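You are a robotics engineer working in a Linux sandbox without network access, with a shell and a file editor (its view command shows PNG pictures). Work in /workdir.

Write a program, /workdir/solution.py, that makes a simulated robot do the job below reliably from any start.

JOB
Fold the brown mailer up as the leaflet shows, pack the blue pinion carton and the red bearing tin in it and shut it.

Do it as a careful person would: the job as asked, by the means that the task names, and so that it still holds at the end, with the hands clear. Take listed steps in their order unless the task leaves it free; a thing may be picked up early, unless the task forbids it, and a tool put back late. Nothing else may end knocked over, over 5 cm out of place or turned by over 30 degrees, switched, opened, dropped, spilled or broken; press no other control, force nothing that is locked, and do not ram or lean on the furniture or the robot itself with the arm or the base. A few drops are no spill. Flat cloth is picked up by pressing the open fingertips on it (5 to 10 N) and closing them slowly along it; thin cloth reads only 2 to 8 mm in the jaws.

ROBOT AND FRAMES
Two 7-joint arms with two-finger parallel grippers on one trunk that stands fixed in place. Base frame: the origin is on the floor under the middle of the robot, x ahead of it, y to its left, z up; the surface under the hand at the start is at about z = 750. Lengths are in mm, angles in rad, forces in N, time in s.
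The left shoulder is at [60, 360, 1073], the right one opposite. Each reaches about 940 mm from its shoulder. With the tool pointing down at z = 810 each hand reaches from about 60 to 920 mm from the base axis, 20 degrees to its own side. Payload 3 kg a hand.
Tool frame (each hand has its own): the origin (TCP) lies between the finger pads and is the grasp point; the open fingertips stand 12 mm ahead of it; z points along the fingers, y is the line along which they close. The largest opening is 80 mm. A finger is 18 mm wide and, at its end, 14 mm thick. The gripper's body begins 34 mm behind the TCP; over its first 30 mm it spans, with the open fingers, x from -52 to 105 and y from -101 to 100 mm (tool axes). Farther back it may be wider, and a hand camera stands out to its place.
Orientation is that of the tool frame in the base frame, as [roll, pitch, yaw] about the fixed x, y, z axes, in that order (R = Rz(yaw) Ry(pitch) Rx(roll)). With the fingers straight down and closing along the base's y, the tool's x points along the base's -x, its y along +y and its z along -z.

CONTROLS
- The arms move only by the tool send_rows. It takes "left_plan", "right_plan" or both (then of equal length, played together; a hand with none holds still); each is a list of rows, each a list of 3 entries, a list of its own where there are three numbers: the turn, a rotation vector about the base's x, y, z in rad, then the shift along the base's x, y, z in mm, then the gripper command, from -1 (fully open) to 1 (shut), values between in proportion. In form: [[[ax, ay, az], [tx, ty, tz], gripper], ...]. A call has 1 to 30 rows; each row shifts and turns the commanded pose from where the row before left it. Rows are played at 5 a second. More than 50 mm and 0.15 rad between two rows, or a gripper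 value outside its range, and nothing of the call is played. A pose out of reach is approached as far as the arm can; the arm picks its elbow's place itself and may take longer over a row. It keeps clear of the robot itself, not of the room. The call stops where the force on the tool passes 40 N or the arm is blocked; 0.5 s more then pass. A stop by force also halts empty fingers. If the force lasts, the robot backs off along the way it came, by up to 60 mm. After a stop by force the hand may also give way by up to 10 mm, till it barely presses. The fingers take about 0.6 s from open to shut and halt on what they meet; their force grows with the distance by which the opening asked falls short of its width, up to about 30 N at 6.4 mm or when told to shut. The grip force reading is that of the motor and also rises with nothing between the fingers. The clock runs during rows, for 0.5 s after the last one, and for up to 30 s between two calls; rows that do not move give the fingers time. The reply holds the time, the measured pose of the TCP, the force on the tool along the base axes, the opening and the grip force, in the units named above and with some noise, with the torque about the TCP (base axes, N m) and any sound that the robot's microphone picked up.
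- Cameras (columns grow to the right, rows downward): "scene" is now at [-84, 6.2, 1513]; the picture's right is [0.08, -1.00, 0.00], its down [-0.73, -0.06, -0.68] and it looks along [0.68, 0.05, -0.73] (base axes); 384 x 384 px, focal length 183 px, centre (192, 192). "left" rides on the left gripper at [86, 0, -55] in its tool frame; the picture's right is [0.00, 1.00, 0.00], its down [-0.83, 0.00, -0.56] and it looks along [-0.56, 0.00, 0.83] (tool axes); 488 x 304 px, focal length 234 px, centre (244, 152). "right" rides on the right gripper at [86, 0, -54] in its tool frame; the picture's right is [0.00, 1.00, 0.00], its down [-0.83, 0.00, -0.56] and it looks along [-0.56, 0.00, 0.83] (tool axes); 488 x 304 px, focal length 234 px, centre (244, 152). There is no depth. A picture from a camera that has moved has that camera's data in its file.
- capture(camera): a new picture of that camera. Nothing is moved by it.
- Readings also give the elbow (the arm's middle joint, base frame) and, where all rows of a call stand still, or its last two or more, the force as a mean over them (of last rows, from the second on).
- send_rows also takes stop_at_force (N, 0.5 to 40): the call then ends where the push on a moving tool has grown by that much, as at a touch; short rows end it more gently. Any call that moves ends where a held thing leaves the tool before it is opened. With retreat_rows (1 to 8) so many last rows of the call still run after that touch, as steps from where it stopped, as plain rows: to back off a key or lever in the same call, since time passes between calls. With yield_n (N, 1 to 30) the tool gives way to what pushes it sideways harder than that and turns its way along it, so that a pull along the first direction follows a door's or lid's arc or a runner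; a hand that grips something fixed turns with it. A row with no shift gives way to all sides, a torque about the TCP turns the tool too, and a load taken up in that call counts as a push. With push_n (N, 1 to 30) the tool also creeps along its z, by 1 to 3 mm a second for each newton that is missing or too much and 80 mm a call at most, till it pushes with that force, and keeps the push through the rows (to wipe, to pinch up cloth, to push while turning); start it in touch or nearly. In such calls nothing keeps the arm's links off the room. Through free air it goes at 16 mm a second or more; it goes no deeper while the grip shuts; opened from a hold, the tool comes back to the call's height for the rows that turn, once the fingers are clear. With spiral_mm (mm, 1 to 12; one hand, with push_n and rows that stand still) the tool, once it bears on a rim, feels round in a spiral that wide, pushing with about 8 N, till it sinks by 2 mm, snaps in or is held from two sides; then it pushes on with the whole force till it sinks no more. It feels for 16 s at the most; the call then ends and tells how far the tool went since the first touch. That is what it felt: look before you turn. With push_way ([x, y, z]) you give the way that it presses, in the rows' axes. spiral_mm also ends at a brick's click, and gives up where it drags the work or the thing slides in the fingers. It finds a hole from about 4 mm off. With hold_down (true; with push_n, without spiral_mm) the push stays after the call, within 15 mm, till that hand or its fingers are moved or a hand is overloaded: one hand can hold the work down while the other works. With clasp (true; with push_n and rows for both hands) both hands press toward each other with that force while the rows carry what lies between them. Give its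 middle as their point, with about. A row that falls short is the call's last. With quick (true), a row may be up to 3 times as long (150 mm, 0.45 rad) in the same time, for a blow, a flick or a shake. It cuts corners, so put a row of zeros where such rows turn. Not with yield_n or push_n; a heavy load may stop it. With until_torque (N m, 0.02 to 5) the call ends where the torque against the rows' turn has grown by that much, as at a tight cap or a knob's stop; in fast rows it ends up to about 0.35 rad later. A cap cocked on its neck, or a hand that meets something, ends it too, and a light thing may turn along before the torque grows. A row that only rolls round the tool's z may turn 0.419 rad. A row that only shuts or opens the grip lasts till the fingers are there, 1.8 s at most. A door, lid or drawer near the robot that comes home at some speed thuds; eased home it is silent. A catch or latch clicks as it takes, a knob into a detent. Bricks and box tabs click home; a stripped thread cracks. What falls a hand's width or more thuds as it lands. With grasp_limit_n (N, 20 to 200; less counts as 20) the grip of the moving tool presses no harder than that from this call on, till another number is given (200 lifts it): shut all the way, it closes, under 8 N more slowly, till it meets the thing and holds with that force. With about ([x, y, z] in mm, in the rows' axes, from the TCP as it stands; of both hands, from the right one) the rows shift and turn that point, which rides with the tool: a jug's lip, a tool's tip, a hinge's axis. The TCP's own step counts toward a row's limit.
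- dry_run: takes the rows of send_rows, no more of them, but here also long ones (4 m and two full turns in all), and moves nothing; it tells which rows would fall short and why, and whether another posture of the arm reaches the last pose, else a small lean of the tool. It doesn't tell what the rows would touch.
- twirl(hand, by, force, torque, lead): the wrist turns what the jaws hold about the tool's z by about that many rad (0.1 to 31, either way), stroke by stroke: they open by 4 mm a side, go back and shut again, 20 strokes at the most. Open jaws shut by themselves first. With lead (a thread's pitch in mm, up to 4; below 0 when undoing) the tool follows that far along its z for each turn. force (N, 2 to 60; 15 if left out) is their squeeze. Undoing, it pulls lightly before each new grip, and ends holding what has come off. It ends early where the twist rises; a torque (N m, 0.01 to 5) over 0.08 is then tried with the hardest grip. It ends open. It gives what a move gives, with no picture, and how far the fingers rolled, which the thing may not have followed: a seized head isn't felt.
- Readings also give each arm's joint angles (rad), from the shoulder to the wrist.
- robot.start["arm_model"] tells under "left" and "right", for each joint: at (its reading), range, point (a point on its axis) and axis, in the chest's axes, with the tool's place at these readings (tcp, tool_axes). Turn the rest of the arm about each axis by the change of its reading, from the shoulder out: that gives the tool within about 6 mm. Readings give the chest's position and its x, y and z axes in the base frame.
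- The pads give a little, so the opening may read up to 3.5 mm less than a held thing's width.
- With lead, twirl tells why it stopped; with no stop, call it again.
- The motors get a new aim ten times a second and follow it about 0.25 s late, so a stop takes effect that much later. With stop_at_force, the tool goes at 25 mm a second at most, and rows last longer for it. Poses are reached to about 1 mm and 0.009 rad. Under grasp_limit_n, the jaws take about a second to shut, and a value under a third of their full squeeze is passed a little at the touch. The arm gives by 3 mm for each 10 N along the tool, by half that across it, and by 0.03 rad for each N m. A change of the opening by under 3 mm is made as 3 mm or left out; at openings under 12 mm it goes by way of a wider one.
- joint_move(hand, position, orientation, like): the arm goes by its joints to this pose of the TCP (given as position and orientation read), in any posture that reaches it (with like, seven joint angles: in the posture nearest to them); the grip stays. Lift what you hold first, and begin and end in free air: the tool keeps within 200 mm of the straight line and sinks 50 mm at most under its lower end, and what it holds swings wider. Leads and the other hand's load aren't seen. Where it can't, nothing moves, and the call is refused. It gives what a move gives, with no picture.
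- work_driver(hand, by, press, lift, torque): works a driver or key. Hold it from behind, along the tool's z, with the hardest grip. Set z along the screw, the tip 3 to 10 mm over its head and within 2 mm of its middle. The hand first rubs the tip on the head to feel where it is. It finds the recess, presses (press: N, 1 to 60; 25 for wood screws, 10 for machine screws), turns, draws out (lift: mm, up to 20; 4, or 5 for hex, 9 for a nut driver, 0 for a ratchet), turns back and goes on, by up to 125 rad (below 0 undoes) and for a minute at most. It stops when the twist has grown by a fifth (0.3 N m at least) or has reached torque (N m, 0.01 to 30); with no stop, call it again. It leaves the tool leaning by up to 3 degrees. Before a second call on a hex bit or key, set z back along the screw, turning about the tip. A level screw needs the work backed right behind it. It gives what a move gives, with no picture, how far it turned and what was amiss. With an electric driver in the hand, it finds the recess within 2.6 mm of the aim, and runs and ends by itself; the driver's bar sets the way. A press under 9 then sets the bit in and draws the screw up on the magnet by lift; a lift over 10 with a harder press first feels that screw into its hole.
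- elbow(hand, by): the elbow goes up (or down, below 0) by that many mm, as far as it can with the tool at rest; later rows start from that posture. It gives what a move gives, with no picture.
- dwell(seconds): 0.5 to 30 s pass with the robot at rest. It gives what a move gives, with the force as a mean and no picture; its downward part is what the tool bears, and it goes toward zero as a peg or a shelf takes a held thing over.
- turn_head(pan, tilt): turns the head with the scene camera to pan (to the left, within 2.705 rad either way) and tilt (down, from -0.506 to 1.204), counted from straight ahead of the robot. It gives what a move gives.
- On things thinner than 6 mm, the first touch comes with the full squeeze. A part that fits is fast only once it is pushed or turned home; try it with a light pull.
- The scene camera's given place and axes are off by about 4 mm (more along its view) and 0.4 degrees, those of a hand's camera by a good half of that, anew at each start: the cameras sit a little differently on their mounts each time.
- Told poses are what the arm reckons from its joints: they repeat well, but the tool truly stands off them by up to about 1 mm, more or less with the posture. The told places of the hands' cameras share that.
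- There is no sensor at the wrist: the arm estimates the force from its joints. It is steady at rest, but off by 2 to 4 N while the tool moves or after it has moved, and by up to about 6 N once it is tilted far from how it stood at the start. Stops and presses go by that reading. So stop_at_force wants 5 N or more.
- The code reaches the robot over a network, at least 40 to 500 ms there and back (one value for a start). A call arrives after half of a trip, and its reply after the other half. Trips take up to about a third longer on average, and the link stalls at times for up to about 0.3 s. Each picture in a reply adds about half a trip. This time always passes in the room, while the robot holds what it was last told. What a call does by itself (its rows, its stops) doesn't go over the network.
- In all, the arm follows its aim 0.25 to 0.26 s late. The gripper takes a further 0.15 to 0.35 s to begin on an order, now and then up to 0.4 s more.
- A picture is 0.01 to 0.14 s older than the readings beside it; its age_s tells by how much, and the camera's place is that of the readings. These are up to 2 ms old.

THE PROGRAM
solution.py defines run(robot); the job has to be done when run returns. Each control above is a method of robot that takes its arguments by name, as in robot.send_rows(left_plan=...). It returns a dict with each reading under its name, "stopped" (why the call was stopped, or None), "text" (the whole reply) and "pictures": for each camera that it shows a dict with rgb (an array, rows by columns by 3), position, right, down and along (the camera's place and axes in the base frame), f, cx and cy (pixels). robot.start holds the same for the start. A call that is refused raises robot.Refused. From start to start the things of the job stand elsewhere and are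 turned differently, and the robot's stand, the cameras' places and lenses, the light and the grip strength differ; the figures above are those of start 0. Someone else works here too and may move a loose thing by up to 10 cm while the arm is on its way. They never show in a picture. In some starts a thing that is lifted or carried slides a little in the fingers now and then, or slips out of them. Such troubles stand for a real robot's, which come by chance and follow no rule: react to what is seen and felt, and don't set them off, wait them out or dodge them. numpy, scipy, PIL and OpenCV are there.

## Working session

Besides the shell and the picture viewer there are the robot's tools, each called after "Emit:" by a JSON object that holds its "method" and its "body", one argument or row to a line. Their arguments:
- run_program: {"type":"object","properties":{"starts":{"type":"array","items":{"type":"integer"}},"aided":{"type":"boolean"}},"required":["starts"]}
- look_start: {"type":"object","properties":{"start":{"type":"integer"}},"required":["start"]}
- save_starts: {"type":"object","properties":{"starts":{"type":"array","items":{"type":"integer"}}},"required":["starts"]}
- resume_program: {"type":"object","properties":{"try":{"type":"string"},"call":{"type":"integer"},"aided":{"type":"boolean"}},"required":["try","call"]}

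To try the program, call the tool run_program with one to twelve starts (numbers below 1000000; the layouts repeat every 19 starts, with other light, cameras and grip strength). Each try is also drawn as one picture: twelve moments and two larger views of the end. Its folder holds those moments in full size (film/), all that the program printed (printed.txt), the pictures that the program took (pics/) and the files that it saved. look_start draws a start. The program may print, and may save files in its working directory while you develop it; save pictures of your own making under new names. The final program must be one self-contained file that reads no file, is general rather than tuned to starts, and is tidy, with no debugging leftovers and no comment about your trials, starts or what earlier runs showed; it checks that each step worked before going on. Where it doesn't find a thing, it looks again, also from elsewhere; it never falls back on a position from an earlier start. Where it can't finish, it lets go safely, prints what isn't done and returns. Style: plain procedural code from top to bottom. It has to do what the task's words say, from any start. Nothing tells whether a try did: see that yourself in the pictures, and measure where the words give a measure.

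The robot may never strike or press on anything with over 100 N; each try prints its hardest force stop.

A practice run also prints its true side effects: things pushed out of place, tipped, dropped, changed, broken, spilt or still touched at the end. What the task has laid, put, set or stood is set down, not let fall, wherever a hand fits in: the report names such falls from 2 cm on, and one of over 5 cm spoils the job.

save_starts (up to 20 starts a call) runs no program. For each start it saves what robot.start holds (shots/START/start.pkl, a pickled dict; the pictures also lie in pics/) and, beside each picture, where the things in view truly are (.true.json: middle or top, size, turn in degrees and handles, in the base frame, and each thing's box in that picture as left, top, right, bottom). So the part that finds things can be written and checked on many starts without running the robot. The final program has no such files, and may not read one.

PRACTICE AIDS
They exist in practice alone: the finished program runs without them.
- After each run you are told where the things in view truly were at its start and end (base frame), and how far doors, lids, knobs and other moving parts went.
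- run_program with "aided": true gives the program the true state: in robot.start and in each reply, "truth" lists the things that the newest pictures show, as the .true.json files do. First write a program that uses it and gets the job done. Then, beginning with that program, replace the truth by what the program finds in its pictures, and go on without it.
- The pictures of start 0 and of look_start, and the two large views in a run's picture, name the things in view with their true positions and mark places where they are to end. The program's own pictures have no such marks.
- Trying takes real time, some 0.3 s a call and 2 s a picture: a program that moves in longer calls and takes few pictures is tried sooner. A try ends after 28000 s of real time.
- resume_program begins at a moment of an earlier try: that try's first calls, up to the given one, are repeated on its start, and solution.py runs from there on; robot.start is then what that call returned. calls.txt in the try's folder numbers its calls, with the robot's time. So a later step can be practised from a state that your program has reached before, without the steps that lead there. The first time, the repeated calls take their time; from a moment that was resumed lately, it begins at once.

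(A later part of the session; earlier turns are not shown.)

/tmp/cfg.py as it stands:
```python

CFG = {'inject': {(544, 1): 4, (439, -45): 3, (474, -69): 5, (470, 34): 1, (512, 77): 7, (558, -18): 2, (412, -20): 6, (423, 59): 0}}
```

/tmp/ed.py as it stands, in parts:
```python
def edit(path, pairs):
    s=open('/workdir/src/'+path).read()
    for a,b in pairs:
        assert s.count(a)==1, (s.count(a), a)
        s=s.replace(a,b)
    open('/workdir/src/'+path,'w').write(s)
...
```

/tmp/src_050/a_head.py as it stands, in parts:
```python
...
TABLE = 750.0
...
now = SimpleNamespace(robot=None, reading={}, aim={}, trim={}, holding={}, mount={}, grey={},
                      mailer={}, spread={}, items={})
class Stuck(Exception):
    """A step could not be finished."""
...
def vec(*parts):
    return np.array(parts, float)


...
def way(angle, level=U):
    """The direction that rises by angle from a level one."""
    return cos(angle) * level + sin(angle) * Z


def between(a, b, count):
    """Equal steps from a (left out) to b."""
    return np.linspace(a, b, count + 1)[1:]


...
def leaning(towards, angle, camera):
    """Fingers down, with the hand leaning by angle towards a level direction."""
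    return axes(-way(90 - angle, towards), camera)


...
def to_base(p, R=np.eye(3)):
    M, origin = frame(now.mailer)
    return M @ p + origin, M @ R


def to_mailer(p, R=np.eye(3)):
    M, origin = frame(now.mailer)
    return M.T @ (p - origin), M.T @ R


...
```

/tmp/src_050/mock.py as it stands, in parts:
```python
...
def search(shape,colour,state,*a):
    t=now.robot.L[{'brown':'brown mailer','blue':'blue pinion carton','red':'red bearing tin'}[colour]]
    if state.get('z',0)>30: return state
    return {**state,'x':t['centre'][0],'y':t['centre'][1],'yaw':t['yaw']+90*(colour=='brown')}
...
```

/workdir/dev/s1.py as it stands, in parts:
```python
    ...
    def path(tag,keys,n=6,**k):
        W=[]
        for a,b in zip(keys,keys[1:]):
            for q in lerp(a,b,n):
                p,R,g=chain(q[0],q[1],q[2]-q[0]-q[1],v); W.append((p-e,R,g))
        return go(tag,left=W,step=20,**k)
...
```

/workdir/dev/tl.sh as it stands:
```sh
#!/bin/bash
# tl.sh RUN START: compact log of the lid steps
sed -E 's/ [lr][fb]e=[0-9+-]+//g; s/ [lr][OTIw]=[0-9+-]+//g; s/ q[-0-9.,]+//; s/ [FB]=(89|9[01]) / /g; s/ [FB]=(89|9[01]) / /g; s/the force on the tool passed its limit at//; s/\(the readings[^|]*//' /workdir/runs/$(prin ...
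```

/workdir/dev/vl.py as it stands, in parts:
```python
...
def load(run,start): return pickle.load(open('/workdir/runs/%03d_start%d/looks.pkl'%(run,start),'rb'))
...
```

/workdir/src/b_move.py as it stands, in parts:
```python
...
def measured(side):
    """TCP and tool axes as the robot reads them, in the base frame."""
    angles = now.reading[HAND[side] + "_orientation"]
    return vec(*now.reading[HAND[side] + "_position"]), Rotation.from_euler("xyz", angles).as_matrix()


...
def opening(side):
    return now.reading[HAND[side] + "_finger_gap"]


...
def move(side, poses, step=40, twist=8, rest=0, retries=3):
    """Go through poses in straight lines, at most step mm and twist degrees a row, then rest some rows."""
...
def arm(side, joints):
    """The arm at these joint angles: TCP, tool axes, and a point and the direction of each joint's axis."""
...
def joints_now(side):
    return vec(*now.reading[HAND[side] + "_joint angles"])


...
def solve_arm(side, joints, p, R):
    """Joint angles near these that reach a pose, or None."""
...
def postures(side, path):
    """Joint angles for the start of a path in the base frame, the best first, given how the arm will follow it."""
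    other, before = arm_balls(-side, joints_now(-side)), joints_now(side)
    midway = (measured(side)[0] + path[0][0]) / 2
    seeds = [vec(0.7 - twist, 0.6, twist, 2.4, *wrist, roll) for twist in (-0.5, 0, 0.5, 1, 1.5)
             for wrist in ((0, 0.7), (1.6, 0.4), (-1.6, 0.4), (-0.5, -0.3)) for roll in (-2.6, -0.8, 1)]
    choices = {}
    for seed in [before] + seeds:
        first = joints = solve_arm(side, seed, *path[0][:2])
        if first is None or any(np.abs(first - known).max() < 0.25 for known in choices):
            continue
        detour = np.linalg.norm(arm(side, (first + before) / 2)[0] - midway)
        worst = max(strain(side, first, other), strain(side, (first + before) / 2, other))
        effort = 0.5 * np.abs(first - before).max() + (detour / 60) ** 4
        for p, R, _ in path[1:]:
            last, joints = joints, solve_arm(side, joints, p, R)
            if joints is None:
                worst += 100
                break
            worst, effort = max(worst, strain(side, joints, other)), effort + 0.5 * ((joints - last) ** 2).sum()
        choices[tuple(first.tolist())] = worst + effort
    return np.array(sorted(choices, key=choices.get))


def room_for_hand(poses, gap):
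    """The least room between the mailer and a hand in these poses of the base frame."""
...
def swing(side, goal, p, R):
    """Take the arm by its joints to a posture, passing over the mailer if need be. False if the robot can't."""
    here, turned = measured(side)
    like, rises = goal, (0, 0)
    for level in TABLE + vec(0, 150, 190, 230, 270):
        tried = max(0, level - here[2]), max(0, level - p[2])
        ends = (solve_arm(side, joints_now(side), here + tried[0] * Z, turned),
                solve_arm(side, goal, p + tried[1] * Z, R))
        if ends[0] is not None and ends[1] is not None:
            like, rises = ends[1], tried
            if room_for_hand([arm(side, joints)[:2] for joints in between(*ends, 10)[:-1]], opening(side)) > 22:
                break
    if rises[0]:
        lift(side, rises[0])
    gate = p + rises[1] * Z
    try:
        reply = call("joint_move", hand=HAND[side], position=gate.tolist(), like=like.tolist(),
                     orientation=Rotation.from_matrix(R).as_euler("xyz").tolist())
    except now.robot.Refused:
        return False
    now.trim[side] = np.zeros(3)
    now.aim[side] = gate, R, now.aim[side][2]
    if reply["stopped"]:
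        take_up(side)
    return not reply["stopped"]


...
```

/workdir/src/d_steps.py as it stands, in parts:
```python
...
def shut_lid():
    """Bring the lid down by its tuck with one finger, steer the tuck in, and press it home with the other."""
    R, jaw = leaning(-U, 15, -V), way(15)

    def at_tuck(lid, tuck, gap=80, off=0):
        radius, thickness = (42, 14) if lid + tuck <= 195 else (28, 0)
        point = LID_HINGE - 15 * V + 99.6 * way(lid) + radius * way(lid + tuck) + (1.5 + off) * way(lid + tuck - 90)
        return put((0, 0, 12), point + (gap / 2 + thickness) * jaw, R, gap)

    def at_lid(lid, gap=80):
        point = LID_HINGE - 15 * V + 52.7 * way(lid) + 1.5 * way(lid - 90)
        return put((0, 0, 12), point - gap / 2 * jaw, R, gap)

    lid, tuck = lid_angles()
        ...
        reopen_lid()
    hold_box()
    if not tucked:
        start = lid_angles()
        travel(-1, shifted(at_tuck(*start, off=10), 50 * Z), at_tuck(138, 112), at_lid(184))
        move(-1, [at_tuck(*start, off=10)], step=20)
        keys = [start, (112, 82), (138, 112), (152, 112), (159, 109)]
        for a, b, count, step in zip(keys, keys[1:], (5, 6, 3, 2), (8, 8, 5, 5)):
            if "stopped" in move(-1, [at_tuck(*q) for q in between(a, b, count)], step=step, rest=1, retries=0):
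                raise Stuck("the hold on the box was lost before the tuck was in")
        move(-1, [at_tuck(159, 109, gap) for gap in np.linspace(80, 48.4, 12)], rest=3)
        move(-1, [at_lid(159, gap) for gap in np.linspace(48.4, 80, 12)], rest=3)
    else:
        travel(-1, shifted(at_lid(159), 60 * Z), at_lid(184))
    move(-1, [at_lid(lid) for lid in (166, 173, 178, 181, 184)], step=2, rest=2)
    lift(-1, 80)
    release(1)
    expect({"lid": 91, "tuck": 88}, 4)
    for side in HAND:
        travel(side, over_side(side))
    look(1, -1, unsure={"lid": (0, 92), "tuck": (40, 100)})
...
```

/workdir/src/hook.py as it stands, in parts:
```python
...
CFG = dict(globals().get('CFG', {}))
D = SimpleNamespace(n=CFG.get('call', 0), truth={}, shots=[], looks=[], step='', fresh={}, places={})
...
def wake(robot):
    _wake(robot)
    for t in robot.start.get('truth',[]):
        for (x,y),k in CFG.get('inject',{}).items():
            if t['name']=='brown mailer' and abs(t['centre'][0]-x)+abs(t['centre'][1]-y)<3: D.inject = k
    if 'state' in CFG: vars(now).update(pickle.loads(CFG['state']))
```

```bash
cd /workdir; cat src/a_head.py; cat src/cfg.sh; cat src/mk.sh
```

```text
"""Fold the brown mailer, pack the pinion carton and the bearing tin in it, and shut it.

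Lengths are in mm and angles in degrees. Moves are planned in the mailer's frame: its origin is on
the table under the middle of the floor panel, u points to the lid, v to the left and z up.
A side is 1 (left) or -1 (right) and names both a half of the mailer and the hand that works there.
"""
import re
from types import SimpleNamespace

import cv2
import numpy as np
from scipy.spatial.transform import Rotation

TABLE = 750.0
ELBOW_OUT = 415.0
HAND = {1: "left", -1: "right"}
U, V, Z = np.eye(3)

# What the program knows: readings, commanded poses, camera corrections and the state of the things.
now = SimpleNamespace(robot=None, reading={}, aim={}, trim={}, holding={}, mount={}, grey={},
                      mailer={}, spread={}, items={})


class Stuck(Exception):
    """A step could not be finished."""


# ---------------------------------------------------------------- small geometry

def vec(*parts):
    return np.array(parts, float)


def unit(v):
    return v / np.linalg.norm(v, axis=-1, keepdims=True)


def cos(angle):
    return np.cos(np.radians(angle))


def sin(angle):
    return np.sin(np.radians(angle))


def turn(axis, angle):
    return cv2.Rodrigues(np.radians(angle) * np.asarray(axis, float))[0]


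def way(angle, level=U):
    """The direction that rises by angle from a level one."""
    return cos(angle) * level + sin(angle) * Z


def between(a, b, count):
    """Equal steps from a (left out) to b."""
    return np.linspace(a, b, count + 1)[1:]


def axes(z, x):
    """Tool axes with the fingers along z and the camera's side as near to x as can be."""
    z = unit(z)
    x = unit(x - z * (x @ z))
    return np.stack([x, np.cross(z, x), z], axis=1)


def leaning(towards, angle, camera):
    """Fingers down, with the hand leaning by angle towards a level direction."""
    return axes(-way(90 - angle, towards), camera)


UPRIGHT = axes(-Z, -U)


def frame(state):
    return turn(Z, state["yaw"]), vec(state["x"], state["y"], TABLE + state.get("z", 0))


def to_base(p, R=np.eye(3)):
    M, origin = frame(now.mailer)
    return M @ p + origin, M @ R


def to_mailer(p, R=np.eye(3)):
    M, origin = frame(now.mailer)
    return M.T @ (p - origin), M.T @ R


# ---------------------------------------------------------------- shapes of the things

def slab(outline, height=3.0, parent=None, hinge=(0, 0), out=U, skip=()):
    """A convex flat part with its bounding planes and points along its rims.

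    It turns on its parent about the line through hinge, square to out. Rim points within a
    circle of skip (u, v, radius) are left out: notches and tabs there are not modelled.
    """
    corners = cv2.convexHull(np.float32(outline))[:, 0].astype(float)
    corners = np.c_[corners, np.zeros(len(corners))]
    planes, rims = [(*-Z, 0), (*Z, height)], []
    for a, b in zip(corners, np.roll(corners, -1, axis=0)):
        along = unit(b - a)
        normal = np.cross(along, Z)
        planes.append((*normal, normal @ a))
        count = max(1, round(np.linalg.norm(b - a) / 4))
        for p in between(a, b, count) - (b - a) / count / 2:
            if all(np.hypot(p[0] - u, p[1] - v) > radius for u, v, radius in skip):
                rims += [(p, along, normal, -Z), (p + height * Z, along, normal, Z)]
    return SimpleNamespace(corners=np.vstack([corners, corners + height * Z]), planes=np.array(planes),
                           rims=np.array(rims), parent=parent, hinge=vec(*hinge, 1.5), axis=np.cross(out, Z))


def both_halves(half):
    return half + [(u, -v) for u, v in half]


def mailer_shape():
    """The panels of the flat blank; each panel's angle is its fold against its parent."""
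    shape = {
        "floor": slab(both_halves([(-51.5, 83.2), (51.5, 83.2)])),
        "front": slab(both_halves([(-51.5, 80.3), (-112.4, 80.3)]), 3, "floor", (-51.5, 0), -U, [(-112, 0, 15)]),
        "back": slab(both_halves([(51.5, 80.3), (112.5, 80.3)]), 3, "floor", (51.5, 0), U),
        "lid": slab(both_halves([(112.5, 73), (212.1, 73)]), 3, "back", (112.5, 0), U),
        "tuck": slab(both_halves([(212.1, 68)] + [(245.6 + 22 * sin(a), 46 + 22 * cos(a))
                                                  for a in range(0, 91, 18)]), 3, "lid", (212.1, 0), U)}
    ear = [(55, 80), (55, 127.7), (94.8, 127.7), (110, 102), (110, 80)]
    parts = [("front ear", "front", [(-u, v) for u, v in ear]),
             ("back ear", "back", ear),
             ("outer wall", "floor", [(-53.3, 83.2), (53.3, 83.2), (-53.3, 144.2), (53.3, 144.2)]),
             ("wall top", "{} outer wall", [(-49.5, 144.2), (49.5, 144.2), (-49.5, 151.1), (49.5, 151.1)]),
             ("inner wall", "{} wall top", [(-49.5, 151.1), (49.5, 151.1), (-46, 211), (46, 211)]),
             ("wing", "lid", [(114.3, 72), (117.6, 84), (125.8, 98.5), (139.4, 112.3), (157.5, 124.3), (187.8, 124.3),
                              (207, 72)])]
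    for side, hand in HAND.items():
        for name, parent, outline in parts:
            outline = [(u, side * v) for u, v in outline]
            shape[f"{hand} {name}"] = slab(outline, 3, parent.format(hand), outline[0], side * V,
                                           [(0, side * 211, 12)])
    return shape


MAILER = mailer_shape()
CARTON = {"carton": slab(both_halves([(-37.5, 24), (37.5, 24)]), 18)}
TIN = {"tin": slab([(25 * cos(a), 25 * sin(a)) for a in range(0, 360, 15)], 7)}


def placed(shape, state):
    """Axes and origin in the base frame of each part of a thing."""
    poses = {}
    for name, part in shape.items():
        if part.parent is None:
            poses[name] = frame(state)
        else:
            R, t = poses[part.parent]
            fold = turn(part.axis, state[name])
            poses[name] = R @ fold, R @ (part.hinge - fold @ part.hinge) + t
    return list(poses.values())


def block(xs, ys, zs):
    return np.array([(x, y, z) for x in xs for y in ys for z in zs], float)


def hand_blocks(gap):
    """Corners of convex blocks that enclose a hand, in tool axes."""
    finger = np.vstack([block((-10, 10), (-1, 16), (13,)), block((-12, 12), (-1, 28), (-24, -36))]) + gap / 2 * V
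    return [finger, finger * (1, -1, 1), block((-24, 24), (-104, 104), (-33, -100)),
            block((20, 112), (-17, 17), (-42, -95)), block((-50, 62), (-62, 62), (-100, -270))]
#!/bin/bash
# cfg.sh 'python dict' [run start step]: build with hooks; with run/start/step, from that step's saved state
cd /workdir; python3 - "$@" <<'PY'
import sys,glob,re
c=eval(sys.argv[1])
if len(sys.argv)>2:
    f=sorted(glob.glob('runs/%03d_start%s/state%s_%s.pkl'%(int(sys.argv[2]),sys.argv[3],sys.argv[4],(sys.argv+['*'])[5])))[0]
    c.update(first=int(sys.argv[4]),call=int(re.search(r'_(\d+)\.pkl',f)[1]),state=open(f,'rb').read()); print('resume',f.split('/')[1],'call',c['call'])
open('/tmp/cfg.py','w').write('\nCFG = %r\n'%c)
PY
src/mk.sh /tmp/cfg.py src/hook.py
#!/bin/bash
# mk.sh [extra files]: the program, with optional practice hooks after it
cd /workdir; cat src/a_head.py src/b_move.py src/c_see.py src/d_steps.py "$@" > solution.py; python3 -m py_compile solution.py
```

```bash
cd /workdir; grep -E "^(67[0-9]) .*\.J" runs/053_start126/log.txt | cut -c1-120; cat src/mock.py | head -90; ls shots | head -30; for r in 051 049 048; do for d in runs/${r}_start*; do grep -E "see_open_lid.J.* r p|shut_lid.J.* r p" $d/log.txt | head -2 | sed -E 's/ \|.*//; s/F\[[^]]*\]//' | tr '\n' ' '; echo; done; done
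```

```text
672 see_open_lid.J t=1164 l p[ 20. 190. 260.] F[-1. -0. -2.] g55 q1.2,-0.2,-0.8,2.4,-0.2,0.9,-1.0 | F=90 B=91 L=-12 t=50
674 see_open_lid.J t=1169 r p[  20. -190.  260.] F[ 1. -0.  0.] g50 q1.5,-0.3,-1.2,2.4,-0.4,0.9,-1.0 | B=91 L=-12 t=50 l
678 hold_box.J t=1175 l p[  1. 134. 130.] F[ 1.  0. -0.] g80 q-0.5,0.2,1.0,2.5,1.2,0.4,-2.2 | F=90 B=91 L=-12 t=50 lfe=8
import pickle,json,sys,os,traceback,numpy as np
sys.path[:0]=['/workdir','/workdir/dev']; os.chdir('/workdir')
from arm import Arm,gap as armgap
from lay import L
exec(''.join(open('/workdir/src/%s.py'%n).read() for n in('a_head','b_move','c_see','d_steps')))
G={}; exec('import numpy as np\nA=lambda *x: np.array(x,float)\n'+open('/workdir/dev/geo.py').read().split('def settle')[0],G)
PAR=(43,85,80,45,55)
class Robot:
    class Refused(Exception): pass
    def __init__(s,n):
        s.start=pickle.load(open('/workdir/shots/%d/start.pkl'%n,'rb')); s.L=L[n]
        s.r=dict(s.start); s.r['stopped']=None; s.r['text']=''; s.n=0; s.arm={h:Arm(s.start,h) for h in('left','right')}; s.w={}
        c=s.L['blue pinion carton']['centre']; sh=s.L.get('folded yellow club t-shirt'); s.shirt=sh['centre'] if sh else [c[0],411,0]
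    def rep(s,dt): s.r=dict(s.r); s.r['left_elbow']=arm(1,s.arm['left'].q)[2][3]; s.r['clock']+=dt; s.n+=1; return s.r
    def note(s,what,val,lim):
        if val<lim:
            who=[f.name for f in traceback.extract_stack() if f.name not in('play','send','elbow','spare_elbow','swing','<genexpr>','move','grip','lift','travel','wait','<lambda>','note','check','call','send_rows','joint_move')][-1]
            s.w[who,what]=min(val,s.w.get((who,what),1e9))
    def check(s,h,p,R,g):
        a=s.arm[h]; s.note(h[0]+'reach',-a.ik(p,R,20)*300,-1.5)
        m=np.minimum(a.q-a.rng[:,0],a.rng[:,1]-a.q); s.note(h[0]+'j%d'%(m.argmin()+1),m.min()*100,4)
        s.note('arms',armgap(s.arm['left'],s.arm['right'],PAR),48)
        o='left' if h=='right' else 'right'; po=np.array(s.r[o+'_position'])
        if np.linalg.norm(po-p)<330: s.note('hands',G['clearance']((p,R,g),(po,Rotation.from_euler('xyz',s.r[o+'_orientation']).as_matrix(),1-s.r[o+'_finger_gap']/40)),10)
        pts=G['handpts'](p,R,g); s.note('table',pts[:len(G['BODY']),2].min()-750,5)
        if h=='left':
            s.note('wall',535-a.spheres(PAR)[0][:,[1,3]].sum(1).max(),55)
            d=np.abs(pts-[s.shirt[0],s.shirt[1],750])-[110,122,52]; s.note('shirt',d.max(1).min(),3)
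        s.note('leaflet',s.shirt[0]+275-(pts[:,0]-.25*(pts[:,2]-750)).max(),0)
    def send_rows(s,**k):
        s.r=dict(s.r); (key,pl),=k.items(); h=key[:-5]; assert 1<=len(pl)<=30; json.dumps(pl)
        p=np.array(s.r[h+'_position']); R=Rotation.from_euler('xyz',s.r[h+'_orientation']); acc=0
        for i,(a,t,g) in enumerate(pl):
            assert np.linalg.norm(a)<=.15 and np.linalg.norm(t)<=50 and -1<=g<=1,(a,t,g)
            p=p+t; R=Rotation.from_rotvec(a)*R; acc+=np.linalg.norm(t)+100*np.linalg.norm(a)
            if acc>35 or (i==len(pl)-1 and acc>4): s.check(h,p,R.as_matrix(),g); acc=0
        s.r[h+'_joint angles']=list(s.arm[h].q); s.r[h+'_position']=list(p); s.r[h+'_orientation']=list(R.as_euler('xyz')); s.r[h+'_finger_gap']=40*(1-g); s.r['text']='click'
        return s.rep(.8+.2*len(pl))
    def joint_move(s,hand,position,orientation,like):
        s.r=dict(s.r); a=s.arm[hand]; q0=a.q.copy(); g=1-s.r[hand+'_finger_gap']/40
        s.note(hand[0]+'Jdev',-np.linalg.norm(a.fk((q0+like)/2)[0]-(np.array(s.r[hand+'_position'])+position)/2),-70)
        for k in(.25,.5,.75,1):
            a.q=q0+k*(np.array(like)-q0); p,R=a.fk(a.q)[:2]
            if k==1: p,R=np.array(position),Rotation.from_euler('xyz',orientation).as_matrix()
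            s.check(hand,p,R,g)
            if now.mailer.get('front',0)>30:
                pts=G['handpts'](p,R,g); d=99
                for part,(Q,t) in zip(MAILER.values(),placed(MAILER,now.mailer)): d=min(d,(((pts-t)@Q)@part.planes[:,:3].T-part.planes[:,3]).max(1).min())
                s.note('Jbox',d,12)
        s.r[hand+'_joint angles']=list(a.q); s.r[hand+'_position']=position; s.r[hand+'_orientation']=orientation
        return s.rep(3)
    def elbow(s,hand,by):
        s.r=dict(s.r); a=s.arm[hand]; p,R=a.fk(a.q)[:2]; z0=arm(1,a.q)[2][3]; s.note('elbowcall',-1,0)
        for _ in range(60):
            tcp,tool,pts,d=arm(1,a.q); N=np.linalg.svd(np.vstack([np.cross(d,tcp-pts).T/300,d.T]))[2][-1]
            q=max((a.q+k*.04*N for k in(-1,1)),key=lambda q:arm(1,q)[2][3,2])
            if arm(1,q)[2][3,2]<=pts[3,2] or pts[3,2]>z0[2]+by: break
            a.q=np.clip(q,*a.rng.T); a.ik(p,R,5)
        s.r[hand+'_joint angles']=list(a.q); return s.rep(2)
    def capture(s,camera): return s.rep(.6)
    def dwell(s,seconds): return s.rep(seconds)
def look(*a,**k): return 0
def slipped(side): return 0
def _unused(*a): return 1
def stands_out(*a): return 1
def glance(side,panel,*a): now.mailer[panel]=25; return 25
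def find_packed(side): travel(side, over_side(side, 0, -16, 190)); return True
_op=opening
def opening(side): return _op(side) if _op(side)>1 else 48
def pictures(*a): return [None]
def agreement(*a): return 1,99
def search(shape,colour,state,*a):
    t=now.robot.L[{'brown':'brown mailer','blue':'blue pinion carton','red':'red bearing tin'}[colour]]
    if state.get('z',0)>30: return state
    return {**state,'x':t['centre'][0],'y':t['centre'][1],'yaw':t['yaw']+90*(colour=='brown')}
def refine(shape,colour,state,*a,**k): return state
def develop(*a): return None
for n in map(int,sys.argv[1:] or [5]):
    r=Robot(n); now.mailer={}; now.holding={}; now.items={}; print=lambda *a:'Trouble' in a[0] and sys.stdout.write(a[0][:90]); run(r); del print
    print(n,'calls',r.n,'time %.0f'%r.r['clock'],'at %.0f %.0f'%(now.mailer['x'],now.mailer['y']),' '.join('%s:%s=%.0f'%(*k,v) for k,v in r.w.items())); sys.stdout.flush()
0
1
10
11
12
13
14
15
16
17
18
2
3
4
5
6
7
8
9
446 see_open_lid.J t=852 r p[  20. -190.  260.]  g50 q-0.7,0.0,1.1,2.2,-0.0,0.9,-1.2 455 shut_lid.J t=867 r p[103. -15. 277.]  g80 H16 q-0.3,0.7,1.2,1.7,-1.0,1.1,-0.4 
446 see_open_lid.J t=778 r p[  20. -190.  260.]  g50 q-1.6,-0.1,1.9,2.2,0.1,0.9,-1.5 469 see_open_lid.J t=820 r p[  20. -190.  260.]  g50 q-1.2,0.2,1.5,2.2,-0.2,0.9,-1.2 
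454 see_open_lid.J t=878 r p[  20. -190.  260.]  g50 q1.0,-0.3,-0.8,2.5,-0.3,0.9,-1.1 463 shut_lid.J t=894 r p[102. -16. 277.]  g80 H20 q1.0,0.1,-0.5,2.2,-0.2,0.7,-1.0 
462 see_open_lid.J t=806 r p[  20. -190.  260.]  g50 q-1.9,0.4,2.2,2.5,-0.4,0.9,-1.0 471 shut_lid.J t=821 r p[ 96. -15. 277.]  g80 H20 q-0.8,0.5,1.5,2.1,-0.8,0.9,-0.5 
438 see_open_lid.J t=757 r p[  20. -191.  260.]  g50 q-1.9,0.4,2.2,2.5,-0.4,0.9,-1.0 447 shut_lid.J t=772 r p[102. -14. 277.]  g80 H20 q-0.8,0.8,1.6,2.1,-1.1,1.1,-0.4 
445 see_open_lid.J t=832 r p[  20. -190.  260.]  g50 q-1.4,0.3,1.8,2.3,-0.3,0.9,-1.0 454 shut_lid.J t=848 r p[102. -15. 277.]  g80 H17 q-0.4,0.6,1.2,1.9,-0.9,1.0,-0.5 
470 see_open_lid.J t=800 r p[  20. -190.  260.]  g50 q-1.7,0.3,2.0,2.4,-0.3,0.9,-1.1 479 shut_lid.J t=813 r p[100. -15. 277.]  g80 H15 q-0.7,0.6,1.3,2.0,-0.9,0.9,-0.5 
460 see_open_lid.J t=873 r p[  20. -190.  260.]  g50 q1.0,-0.3,-0.8,2.5,-0.3,0.9,-1.1 469 shut_lid.J t=889 r p[ 99. -15. 278.]  g80 H22 q1.0,0.1,-0.5,2.2,-0.2,0.7,-0.9 
464 shut_lid.J t=899 r p[108. -16. 277.]  g80 H14 q0.6,0.1,-0.1,2.1,-0.2,0.7,-0.9 478 shut_lid.J t=936 r p[  20. -160.  200.]  g80 q0.9,-0.1,-0.5,2.5,-0.0,0.7,-1.2 
469 shut_lid.J t=966 r p[103. -15. 278.]  g80 H13 q-0.5,0.6,1.3,1.9,-0.9,1.0,-0.5 485 shut_lid.J t=1006 r p[  20. -160.  200.]  g80 q-1.1,0.8,1.6,2.3,-0.9,1.1,-0.6 
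483 shut_lid.J t=818 r p[ 96. -15. 277.]  g80 H14 q-0.7,0.5,1.4,2.0,-0.9,0.9,-0.5 497 shut_lid.J t=851 r p[  20. -160.  200.]  g80 q-1.2,0.5,1.6,2.4,-0.7,0.9,-0.8 
447 shut_lid.J t=786 r p[101. -15. 277.]  g80 H16 q0.6,0.1,-0.1,2.1,-0.2,0.7,-0.9 461 shut_lid.J t=819 r p[  20. -160.  200.]  g80 q1.0,-0.0,-0.7,2.5,-0.0,0.7,-1.2 
450 shut_lid.J t=806 r p[107. -15. 278.]  g80 H12 q-0.3,0.3,0.9,2.0,-0.5,0.8,-0.7 466 shut_lid.J t=843 r p[  20. -160.  200.]  g80 q-1.1,0.2,1.4,2.4,-0.4,0.8,-1.0 
445 shut_lid.J t=825 r p[103. -15. 278.]  g80 H16 q0.6,0.1,-0.0,2.1,-0.2,0.7,-0.9 459 shut_lid.J t=859 r p[  20. -160.  200.]  g80 q0.9,-0.1,-0.6,2.5,-0.0,0.7,-1.2 
456 shut_lid.J t=957 r p[ 98. -14. 277.]  g80 H19 q0.6,0.1,-0.1,2.2,-0.2,0.7,-0.9 470 shut_lid.J t=995 r p[  20. -160.  200.]  g80 q0.8,-0.1,-0.5,2.5,-0.1,0.7,-1.2 
463 shut_lid.J t=820 r p[ 97. -15. 277.]  g80 H13 q-0.2,0.7,1.1,1.7,-0.9,1.1,-0.4 479 shut_lid.J t=855 r p[  20. -160.  200.]  g80 q-0.8,0.5,1.3,2.2,-0.6,0.9,-0.6 
476 shut_lid.J t=867 r p[101. -15. 277.]  g80 H11 q0.4,0.2,0.2,2.1,-0.2,0.7,-0.9 490 shut_lid.J t=902 r p[  20. -160.  200.]  g80 q0.3,-0.0,0.0,2.4,0.0,0.7,-1.3 
469 shut_lid.J t=807 r p[ 99. -14. 277.]  g80 H19 q1.1,0.1,-0.5,2.1,-0.1,0.7,-0.9 483 shut_lid.J t=839 r p[  20. -160.  200.]  g80 q1.6,-0.2,-1.3,2.5,-0.3,0.8,-1.0 
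448 shut_lid.J t=769 r p[ 98. -15. 277.]  g80 H16 q-0.6,0.5,1.3,2.0,-0.8,0.9,-0.4 464 shut_lid.J t=804 r p[  20. -160.  200.]  g77 q-1.2,0.8,1.6,2.4,-0.9,1.0,-0.5 
469 shut_lid.J t=796 r p[ 96. -15. 277.]  g80 H15 q-0.7,0.8,1.5,2.0,-1.1,1.1,-0.4 485 shut_lid.J t=831 r p[  20. -160.  201.]  g80 q-1.2,0.5,1.6,2.4,-0.7,0.9,-0.8 
480 shut_lid.J t=807 r p[101. -15. 278.]  g80 H17 q1.0,0.0,-0.4,2.2,-0.2,0.7,-0.9 494 shut_lid.J t=840 r p[  20. -160.  200.]  g80 q1.5,-0.3,-1.2,2.5,-0.4,0.7,-1.0 
457 shut_lid.J t=814 r p[101. -15. 277.]  g80 H16 q0.6,0.1,-0.0,2.1,-0.2,0.7,-0.9 471 shut_lid.J t=847 r p[  20. -160.  200.]  g80 q0.8,-0.1,-0.5,2.5,-0.0,0.7,-1.2 
462 shut_lid.J t=847 r p[104. -15. 277.]  g80 H15 q0.6,0.1,-0.1,2.1,-0.2,0.7,-0.9 478 shut_lid.J t=884 r p[  20. -160.  200.]  g80 q1.2,-0.1,-0.9,2.5,-0.1,0.7,-1.2 
492 shut_lid.J t=926 r p[105. -15. 278.]  g80 H14 q-0.7,0.6,1.3,2.0,-0.9,1.0,-0.5 506 shut_lid.J t=961 r p[  20. -160.  200.]  g80 q-1.3,0.5,1.6,2.4,-0.7,0.9,-0.8 
479 shut_lid.J t=982 r p[100. -15. 277.]  g80 H9 q-0.3,0.7,1.2,1.8,-0.9,1.0,-0.5 497 shut_lid.J t=1024 r p[  20. -160.  200.]  g80 q-0.8,0.5,1.3,2.2,-0.6,0.9,-0.7 
458 shut_lid.J t=855 r p[101. -16. 277.]  g80 H15 q1.0,0.1,-0.5,2.2,-0.1,0.7,-1.0 472 shut_lid.J t=890 r p[  20. -160.  200.]  g80 q1.6,-0.3,-1.3,2.5,-0.4,0.8,-1.0 
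```

```bash
cd /workdir; cat > /tmp/j.py <<'E'
import pickle,numpy as np
exec(''.join(open('/workdir/src/%s.py'%n).read() for n in('a_head','b_move','c_see','d_steps')))
np.set_printoptions(precision=2,suppress=True,linewidth=200)
st=pickle.load(open('runs/053_start126/state11_677.pkl','rb'))
vars(now).update(st)
now.robot=SimpleNamespace(start=pickle.load(open('shots/%d/start.pkl'%(126%19),'rb')))
L=pickle.load(open('runs/053_start126/looks.pkl','rb'))
lk=[l for l in L if l['n']==677][0]
now.reading=lk['shots'][-1][2]
q0=joints_now(-1); print(q0, now.mailer['x'],now.mailer['y'])
p0,R0=measured(-1)
q0=solve_arm(-1,q0,p0+10*Z,R0)
p1,R1=to_base(vec(104,-15,277),leaning(-U,15,-V))
q1=solve_arm(-1,vec(-0.6,0.5,1.3,2.0,-0.9,0.9,-0.5),p1,R1); print(q1)
for s in np.linspace(0,1,11):
    p,R=arm(-1,q0+s*(q1-q0))[:2]
    print('%.1f'%s,to_mailer(p)[0].round(), to_mailer(p,R)[1][:,2], '%.0f'%room_for_hand([(p,R)],80))
E
python3 /tmp/j.py
```

```text
[ 1.5  -0.35 -1.16  2.38 -0.39  0.94 -1.02] 483.9751812040681 -27.491626734577004
[-0.63  0.52  1.33  2.   -0.84  0.93 -0.52]
0.0 [  18. -190.  270.] [-0.  0. -1.] 128
0.1 [  34. -187.  300.] [ 0.11 -0.12 -0.99] 147
0.2 [  47. -177.  311.] [ 0.18 -0.23 -0.96] 142
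0.3 [  58. -162.  304.] [ 0.22 -0.32 -0.92] 125
0.4 [  66. -144.  283.] [ 0.23 -0.38 -0.89] 98
0.5 [  72. -125.  254.] [ 0.23 -0.41 -0.88] 66
0.6 [  74. -103.  225.] [ 0.22 -0.4  -0.89] 35
0.7 [ 76. -78. 205.] [ 0.2  -0.35 -0.92] 9
0.8 [ 79. -52. 203.] [ 0.2  -0.26 -0.95] 0
0.9 [ 88. -28. 226.] [ 0.21 -0.14 -0.97] 0
1.0 [104. -15. 278.] [ 0.26  0.   -0.97] 41
```

```bash
cd /workdir; cp -r src /tmp/src_053; cat /tmp/ed.py; cat > /tmp/e1.py <<'E'
exec(open('/tmp/ed.py').read())
edit('b_move.py',[
('''    midway = (measured(side)[0] + path[0][0]) / 2
''','''    line = between(measured(side)[0], path[0][0], 4)
'''),
('''        detour = np.linalg.norm(arm(side, (first + before) / 2)[0] - midway)
''','''        detour = np.linalg.norm([arm(side, passed)[0] for passed in between(before, first, 4)] - line, axis=1).max()
'''),
('''    """Take the arm by its joints to a posture, passing over the mailer if need be. False if the robot can't."""
    here, turned = measured(side)
    like, rises = goal, (0, 0)
    for level in TABLE + vec(0, 150, 190, 230, 270):
        tried = max(0, level - here[2]), max(0, level - p[2])
        ends = (solve_arm(side, joints_now(side), here + tried[0] * Z, turned),
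                solve_arm(side, goal, p + tried[1] * Z, R))
        if ends[0] is not None and ends[1] is not None:
            like, rises = ends[1], tried
            if room_for_hand([arm(side, joints)[:2] for joints in between(*ends, 10)[:-1]], opening(side)) > 22:
                break
''','''    """Take the arm by its joints to a posture, passing over the mailer if need be. False if there is no such way."""
    here, turned = measured(side)
    for level in TABLE + vec(0, 150, 190, 230, 270, 310, 350):
        rises = max(0, level - here[2]), max(0, level - p[2])
        first = solve_arm(side, joints_now(side), here + rises[0] * Z, turned)
        like = solve_arm(side, goal, p + rises[1] * Z, R)
        if first is not None and like is not None:
            if room_for_hand([arm(side, joints)[:2] for joints in between(first, like, 12)[:-1]], opening(side)) > 22:
                break
    else:
        return False
'''),
])
edit('d_steps.py',[
('''    """Bring the lid down by its tuck with one finger, steer the tuck in, and press it home with the other."""
    R, jaw = leaning(-U, 15, -V), way(15)

    def at_tuck(lid, tuck, gap=80, off=0):
''','''    """Bring the lid down with the fingers astride the fold of its tuck, steer the tuck in, and press the lid home."""
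    R, jaw, span = leaning(-U, 15, -V), way(15), 48.4

    def at_tuck(lid, tuck, off=0):
'''),
('''point + (gap / 2 + thickness) * jaw, R, gap)

    def at_lid''','''point + (span / 2 + thickness) * jaw, R, span)

    def at_lid'''),
('''            if "stopped" in move(-1, [at_tuck(*q) for q in between(a, b, count)], step=step, rest=1, retries=0):
                raise Stuck("the hold on the box was lost before the tuck was in")
        move(-1, [at_tuck(159, 109, gap) for gap in np.linspace(80, 48.4, 12)], rest=3)
        move(-1, [at_lid(159, gap) for gap in np.linspace(48.4, 80, 12)], rest=3)
''','''            move(-1, [at_tuck(*q) for q in between(a, b, count)], step=step, rest=1, retries=2)
        move(-1, [at_lid(159, gap) for gap in np.linspace(span, 80, 12)], rest=3)
'''),
])
edit('hook.py',[
('''    if 'state' in CFG: vars(now).update(pickle.loads(CFG['state']))''',
'''    for t, c in CFG.get('states', {}).items():
        if abs(robot.start['clock']-t) < 0.11: CFG.update(c); D.n = c['call']
    if 'state' in CFG: vars(now).update(pickle.loads(CFG['state']))'''),
])
E
python3 /tmp/e1.py
cat > src/cfgs.sh <<'E'
#!/bin/bash
# cfgs.sh 'python dict' run:start:step[:call] ...: build with hooks for several resumes, told apart by their clocks
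cd /workdir; python3 - "$@" <<'PY'
import sys,glob,re
c=eval(sys.argv[1]); c['states']={}
for a in sys.argv[2:]:
    a=a.split(':')+['*']; d='runs/%03d_start%s'%(int(a[0]),a[1])
    f=sorted(glob.glob(d+'/state%s_%s.pkl'%(a[2],a[3])))[0]; n=int(re.search(r'_(\d+)\.pkl',f)[1])
    t=[float(l.split()[1]) for l in open(d+'/calls.txt') if l.split()[0]==str(n)][0]
    c['states'][t]=dict(first=int(a[2]),call=n,state=open(f,'rb').read()); print('resume',d[5:],'call',n,'clock',t)
open('/tmp/cfg.py','w').write('\nCFG = %r\n'%c)
PY
src/mk.sh /tmp/cfg.py src/hook.py
E
chmod +x src/cfgs.sh; cat src/mockall.sh; nproc
sed -i 's/^def look(\*a,\*\*k): return 0/_sw=swing\ndef swing(*a):\n    ok=_sw(*a)\n    if not ok: now.robot.note("noswing",-1,0)\n    return ok\ndef look(*a,**k): return 0/' src/mock.py
time src/mockall.sh "0 1 2 3 4" "5 6 7 8 9" "10 11 12 13 14" "15 16 17 18"
```

```text
def edit(path, pairs):
    s=open('/workdir/src/'+path).read()
    for a,b in pairs:
        assert s.count(a)==1, (s.count(a), a)
        s=s.replace(a,b)
    open('/workdir/src/'+path,'w').write(s)
def block(path, first, last, new):
    s=open('/workdir/src/'+path).read(); a=s.index(first); b=s.index(last,a)
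    open('/workdir/src/'+path,'w').write(s[:a]+new+s[b:])
cd /workdir; export OMP_NUM_THREADS=1 OPENBLAS_NUM_THREADS=1; (python3 src/mock.py ${1:-0 1 2 3 4 5 6 7 8 9} > /tmp/m1.txt 2>&1 &  python3 src/mock.py ${2:-10 11 12 13 14 15 16 17 18} > /tmp/m2.txt 2>&1; wait); cat /tmp/m1.txt /tmp/m2.txt | sed -E 's/calls [0-9]+ time [0-9]+ //' | cut -c1-420
2
0 at 463 -60 fold_front:arms=24 park:arms=37 approach:rJdev=-92 hold_floor:rJdev=-75 pry:elbowcall=-1
1 at 500 10 hold_floor:arms=44 fold_front:arms=7 pry:arms=29 park:arms=23 pry:elbowcall=-1 raise_side:arms=46 roll_side:arms=42 fold_wing:rJdev=-71
2 at 500 -50 fold_front:arms=41 pry:elbowcall=-1
3 at 468 -45 fold_front:arms=18 pry:arms=45 park:arms=11 fold_back:leaflet=-0 pry:shirt=-2 pick_up:shirt=-8 pick_up:elbowcall=-1
4 at 468 -35 fold_front:arms=37 fold_back:leaflet=-0 pry:shirt=-2 roll_side:shirt=-1 pick_up:shirt=-8 pick_up:elbowcall=-1
5 at 458 0 fold_front:arms=20 pry:arms=47 park:arms=20 raise_side:arms=38 roll_side:arms=36 fold_wing:rJdev=-74
6 at 500 -50 fold_front:arms=24 pry:elbowcall=-1
7 at 458 -25 fold_front:arms=46 fold_ear:rJdev=-85 pry:shirt=-2 roll_side:shirt=-12 raise_side:arms=37 roll_side:arms=35 pick_up:shirt=0
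8 at 500 -15 roll_side:arms=42 pick_up:shirt=-22
9 at 500 -50 fold_front:arms=25 approach:rJdev=-81 let_front:rj6=2 hold_floor:rJdev=-70 pry:lreach=-2 pry:elbowcall=-1 pick_up:elbowcall=-1
real	1m19.626s
user	2m34.096s
sys	0m1.786s
```

```bash
cd /workdir; W=190 dev/tl.sh 53 130 | sed -n '/== 9/,/== 10/p' | grep -E "==|ITEM|SHIFT|STUCK|LOOK|SLIPPED|STOP|slide|pick_up|set_down" | cut -c1-170 | head -70
```

```text
== 9 packing the bearing tin call 514 t=876
519 ITEM red bearing tin [ 672.4 -252.6   10.     0. ] ([671.0, -253.0, 758.0], -74.0, 0)
STUCK injected
529 LOOK take_stock lr 0.2s d(1.4 -0.7 -0.2)n4 L=-46-2 t=20+4 moved 0.8
== 9 packing the bearing tin call 529 t=894
534 ITEM red bearing tin [ 671.7 -252.6   10.     0. ] ([671.0, -253.0, 758.0], -74.0, 0)
536 LOOK pack lr 0.2s d(1.4 -0.8 -0.5)n4 L=-46-2 t=20+4 moved 0.4
538 pick_up t=904 r p[ 160. -212.  150.] F[-2. -1.  0.] g66 | L=-46 t=20 | [-1.  0.  1.] y0 t0
539 ITEM red bearing tin [ 670.8 -253.1   10.     0. ] ([671.0, -253.0, 758.0], -74.0, 0)
540 pick_up t=906 r p[ 158. -212.   48.] F[-0.  0.  0.] g66 | L=-46 t=20 | [-1.  0.  1.] y0 t0
541 ITEM red bearing tin None ([671.0, -253.0, 758.0], -74.0, 0)
548 ITEM red bearing tin [ 672.5 -252.5   10.     0. ] ([671.0, -253.0, 758.0], -74.0, 0)
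550 LOOK pack lr 0.2s d(1.7 -0.7 -0.4)n4 L=-46-2 t=20+4 moved 0.4
552 pick_up t=920 r p[ 160. -212.  151.] F[-1.  0.  1.] g66 | L=-46 t=20 | [-2.  0.  1.] y-0 t0
553 ITEM red bearing tin [ 671.2 -252.8   10.     0. ] ([671.0, -253.0, 758.0], -74.0, 0)
554 pick_up t=923 r p[ 158. -212.   48.] F[-1. -0.  0.] g66 | L=-46 t=20 | [-2.  0.  1.] y-0 t0
555 ITEM red bearing tin None ([671.0, -253.0, 758.0], -74.0, 0)
562 ITEM red bearing tin [ 672.3 -252.8   10.     0. ] ([671.0, -253.0, 758.0], -74.0, 0)
564 LOOK pack lr 0.3s d(1.7 -0.9 -0.3)n4 L=-46-1 t=20+4 moved 0.3
566 pick_up t=935 r p[ 160. -212.  150.] F[-1. -0. -0.] g66 | L=-46 t=20 | [-2.  1.  1.] y-0 t0
567 ITEM red bearing tin [ 671.3 -252.7   10.     0. ] ([671.0, -253.0, 758.0], -74.0, 0)
568 pick_up t=938 r p[ 158. -213.   49.] F[-2.  1.  1.] g66 | L=-46 t=20 | [-2.  1.  1.] y-0 t0
569 ITEM red bearing tin None ([671.0, -253.0, 758.0], -74.0, 0)
576 ITEM red bearing tin [ 672.3 -252.6   10.     0. ] ([671.0, -253.0, 758.0], -74.0, 0)
578 LOOK pack lr 0.2s d(1.6 -0.9 -0.5)n4 L=-46-0 t=20+4 moved 0.2
580 pick_up t=951 r p[ 161. -212.  151.] F[-1.  0.  0.] g66 | L=-46 t=20 | [-2.  1.  1.] y0 t0
581 ITEM red bearing tin [ 671.2 -252.9   10.     0. ] ([671.0, -253.0, 758.0], -74.0, 0)
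582 pick_up t=953 r p[ 159. -212.   49.] F[-0.  0.  1.] g66 | L=-46 t=20 | [-2.  1.  1.] y0 t0
583 ITEM red bearing tin None ([671.0, -253.0, 758.0], -74.0, 0)
590 ITEM red bearing tin [ 672.  -252.7   10.     0. ] ([671.0, -253.0, 758.0], -74.0, 0)
592 LOOK pack lr 0.2s d(1.5 -1.5 -0.5)n4 L=-46+0 t=20+4 moved 0.6
594 pick_up t=966 r p[ 160. -211.  151.] F[-1. -1.  1.] g66 | L=-46 t=20 | [-1.  1.  1.] y0 t0
595 ITEM red bearing tin [ 671.3 -252.7   10.     0. ] ([671.0, -253.0, 758.0], -74.0, 0)
596 pick_up t=968 r p[ 159. -211.   48.] F[0. 1. 1.] g66 | L=-46 t=20 | [-1.  1.  1.] y0 t0
597 ITEM red bearing tin None ([671.0, -253.0, 758.0], -74.0, 0)
604 ITEM red bearing tin [ 673.7 -253.4   10.     0. ] ([671.0, -253.0, 758.0], -74.0, 0)
606 LOOK pack lr 0.3s d(1.6 -1.0 -0.5)n4 L=-46+1 t=20+4 moved 0.5
608 pick_up t=981 r p[ 162. -212.  151.] F[0. 1. 0.] g66 | L=-46 t=20 | [-2.  1.  1.] y0 t0
609 ITEM red bearing tin [ 671.3 -252.7   10.     0. ] ([671.0, -253.0, 758.0], -74.0, 0)
610 pick_up t=983 r p[ 159. -212.   49.] F[ 1.  0. -0.] g66 | L=-46 t=20 | [-2.  1.  1.] y0 t0
611 ITEM red bearing tin None ([671.0, -253.0, 758.0], -74.0, 0)
STUCK the red bearing tin could not be put into the box
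623 LOOK take_stock lr 0.3s d(1.1 -1.1 0.1)n9 B=89-1 L=-46+1 t=20+3 moved 0.4
== 9 packing the bearing tin call 623 t=998
628 ITEM red bearing tin [ 671.7 -252.7   10.     0. ] ([671.0, -253.0, 758.0], -74.0, 0)
630 LOOK pack lr 0.3s d(1.4 -1.0 -0.7)n4 L=-46+1 t=20+3 moved 0.7
632 pick_up t=1010 r p[ 160. -211.  150.] F[-1.  1. -2.] g66 | L=-46 t=20 | [-1.  1.  1.] y0 t0
633 ITEM red bearing tin [ 670.7 -253.    10.     0. ] ([671.0, -253.0, 758.0], -74.0, 0)
634 pick_up t=1012 r p[ 159. -212.   48.] F[-1. -0.  0.] g66 | L=-46 t=20 | [-1.  1.  1.] y0 t0
635 ITEM red bearing tin None ([671.0, -253.0, 758.0], -74.0, 0)
642 ITEM red bearing tin [ 672.3 -253.    10.     0. ] ([671.0, -253.0, 758.0], -74.0, 0)
644 LOOK pack lr 0.3s d(1.8 -1.2 -0.4)n4 t=20+3 moved 0.7
646 pick_up t=1025 r p[ 159. -212.  151.] F[-1.  1.  0.] g66 | L=-46 t=20 | [-2.  1.  1.] y-0 t0
647 ITEM red bearing tin [ 671.4 -252.8   10.     0. ] ([671.0, -253.0, 758.0], -74.0, 0)
648 pick_up t=1027 r p[ 159. -212.   49.] F[ 0. -0.  0.] g66 | L=-46 t=20 | [-2.  1.  1.] y-0 t0
649 ITEM red bearing tin None ([671.0, -253.0, 758.0], -74.0, 0)
656 ITEM red bearing tin [ 672.  -252.4   10.     0. ] ([671.0, -253.0, 758.0], -74.0, 0)
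658 LOOK pack lr 0.2s d(1.5 -1.0 -0.5)n4 L=-46+1 t=20+3 moved 0.4
660 pick_up t=1040 r p[ 160. -211.  151.] F[-1.  0.  0.] g66 | L=-46 t=20 | [-2.  1.  1.] y0 t0
661 ITEM red bearing tin [ 671.5 -252.9   10.     0. ] ([671.0, -253.0, 758.0], -74.0, 0)
662 pick_up t=1043 r p[ 159. -212.   49.] F[-1.  2. -0.] g66 | L=-46 t=20 | [-2.  1.  1.] y0 t0
663 ITEM red bearing tin [ 671.3 -252.2   10.     0. ] ([671.0, -253.0, 758.0], -74.0, 0)
664 pick_up t=1044 r p[ 159. -211.   20.] F[-0.  1.  0.] g66 | L=-46 t=20 | [-2.  1.  1.] y0 t0
665 pick_up t=1046 r p[ 159. -211.   20.] F[-1.  1.  0.] g49 | L=-46 t=20 | [-2.  1.  1.] y0 t0
666 set_down t=1048 r p[ 159. -211.   51.] F[-2. -0. -1.] g49 | L=-46 t=20 | [-2.  1.  1.] y0 t0
667 set_down t=1049 r p[ 159. -211.  106.] F[-1.  1. -1.] g49 | L=-46 t=20 | [-2.  1.  1.] y0 t0
668 set_down t=1054 r p[  4. -28. 104.] F[-1. -1. -1.] g49 | L=-46 t=20 | [-2.  1.  1.] y0 t0
669 SLIPPED 2.1 (array([ 0.9, -0.7, 11.6]), 5)
670 set_down t=1057 r p[  1. -28.  41.] F[-0.  0.  1.] g49 | L=-46 | [-2.  1.  1.] y0 t0
671 set_down t=1058 r p[  1. -26.  41.] F[-0. -1.  1.] g54 | L=-46 | [-2. -0.  1.] y0 t0
```

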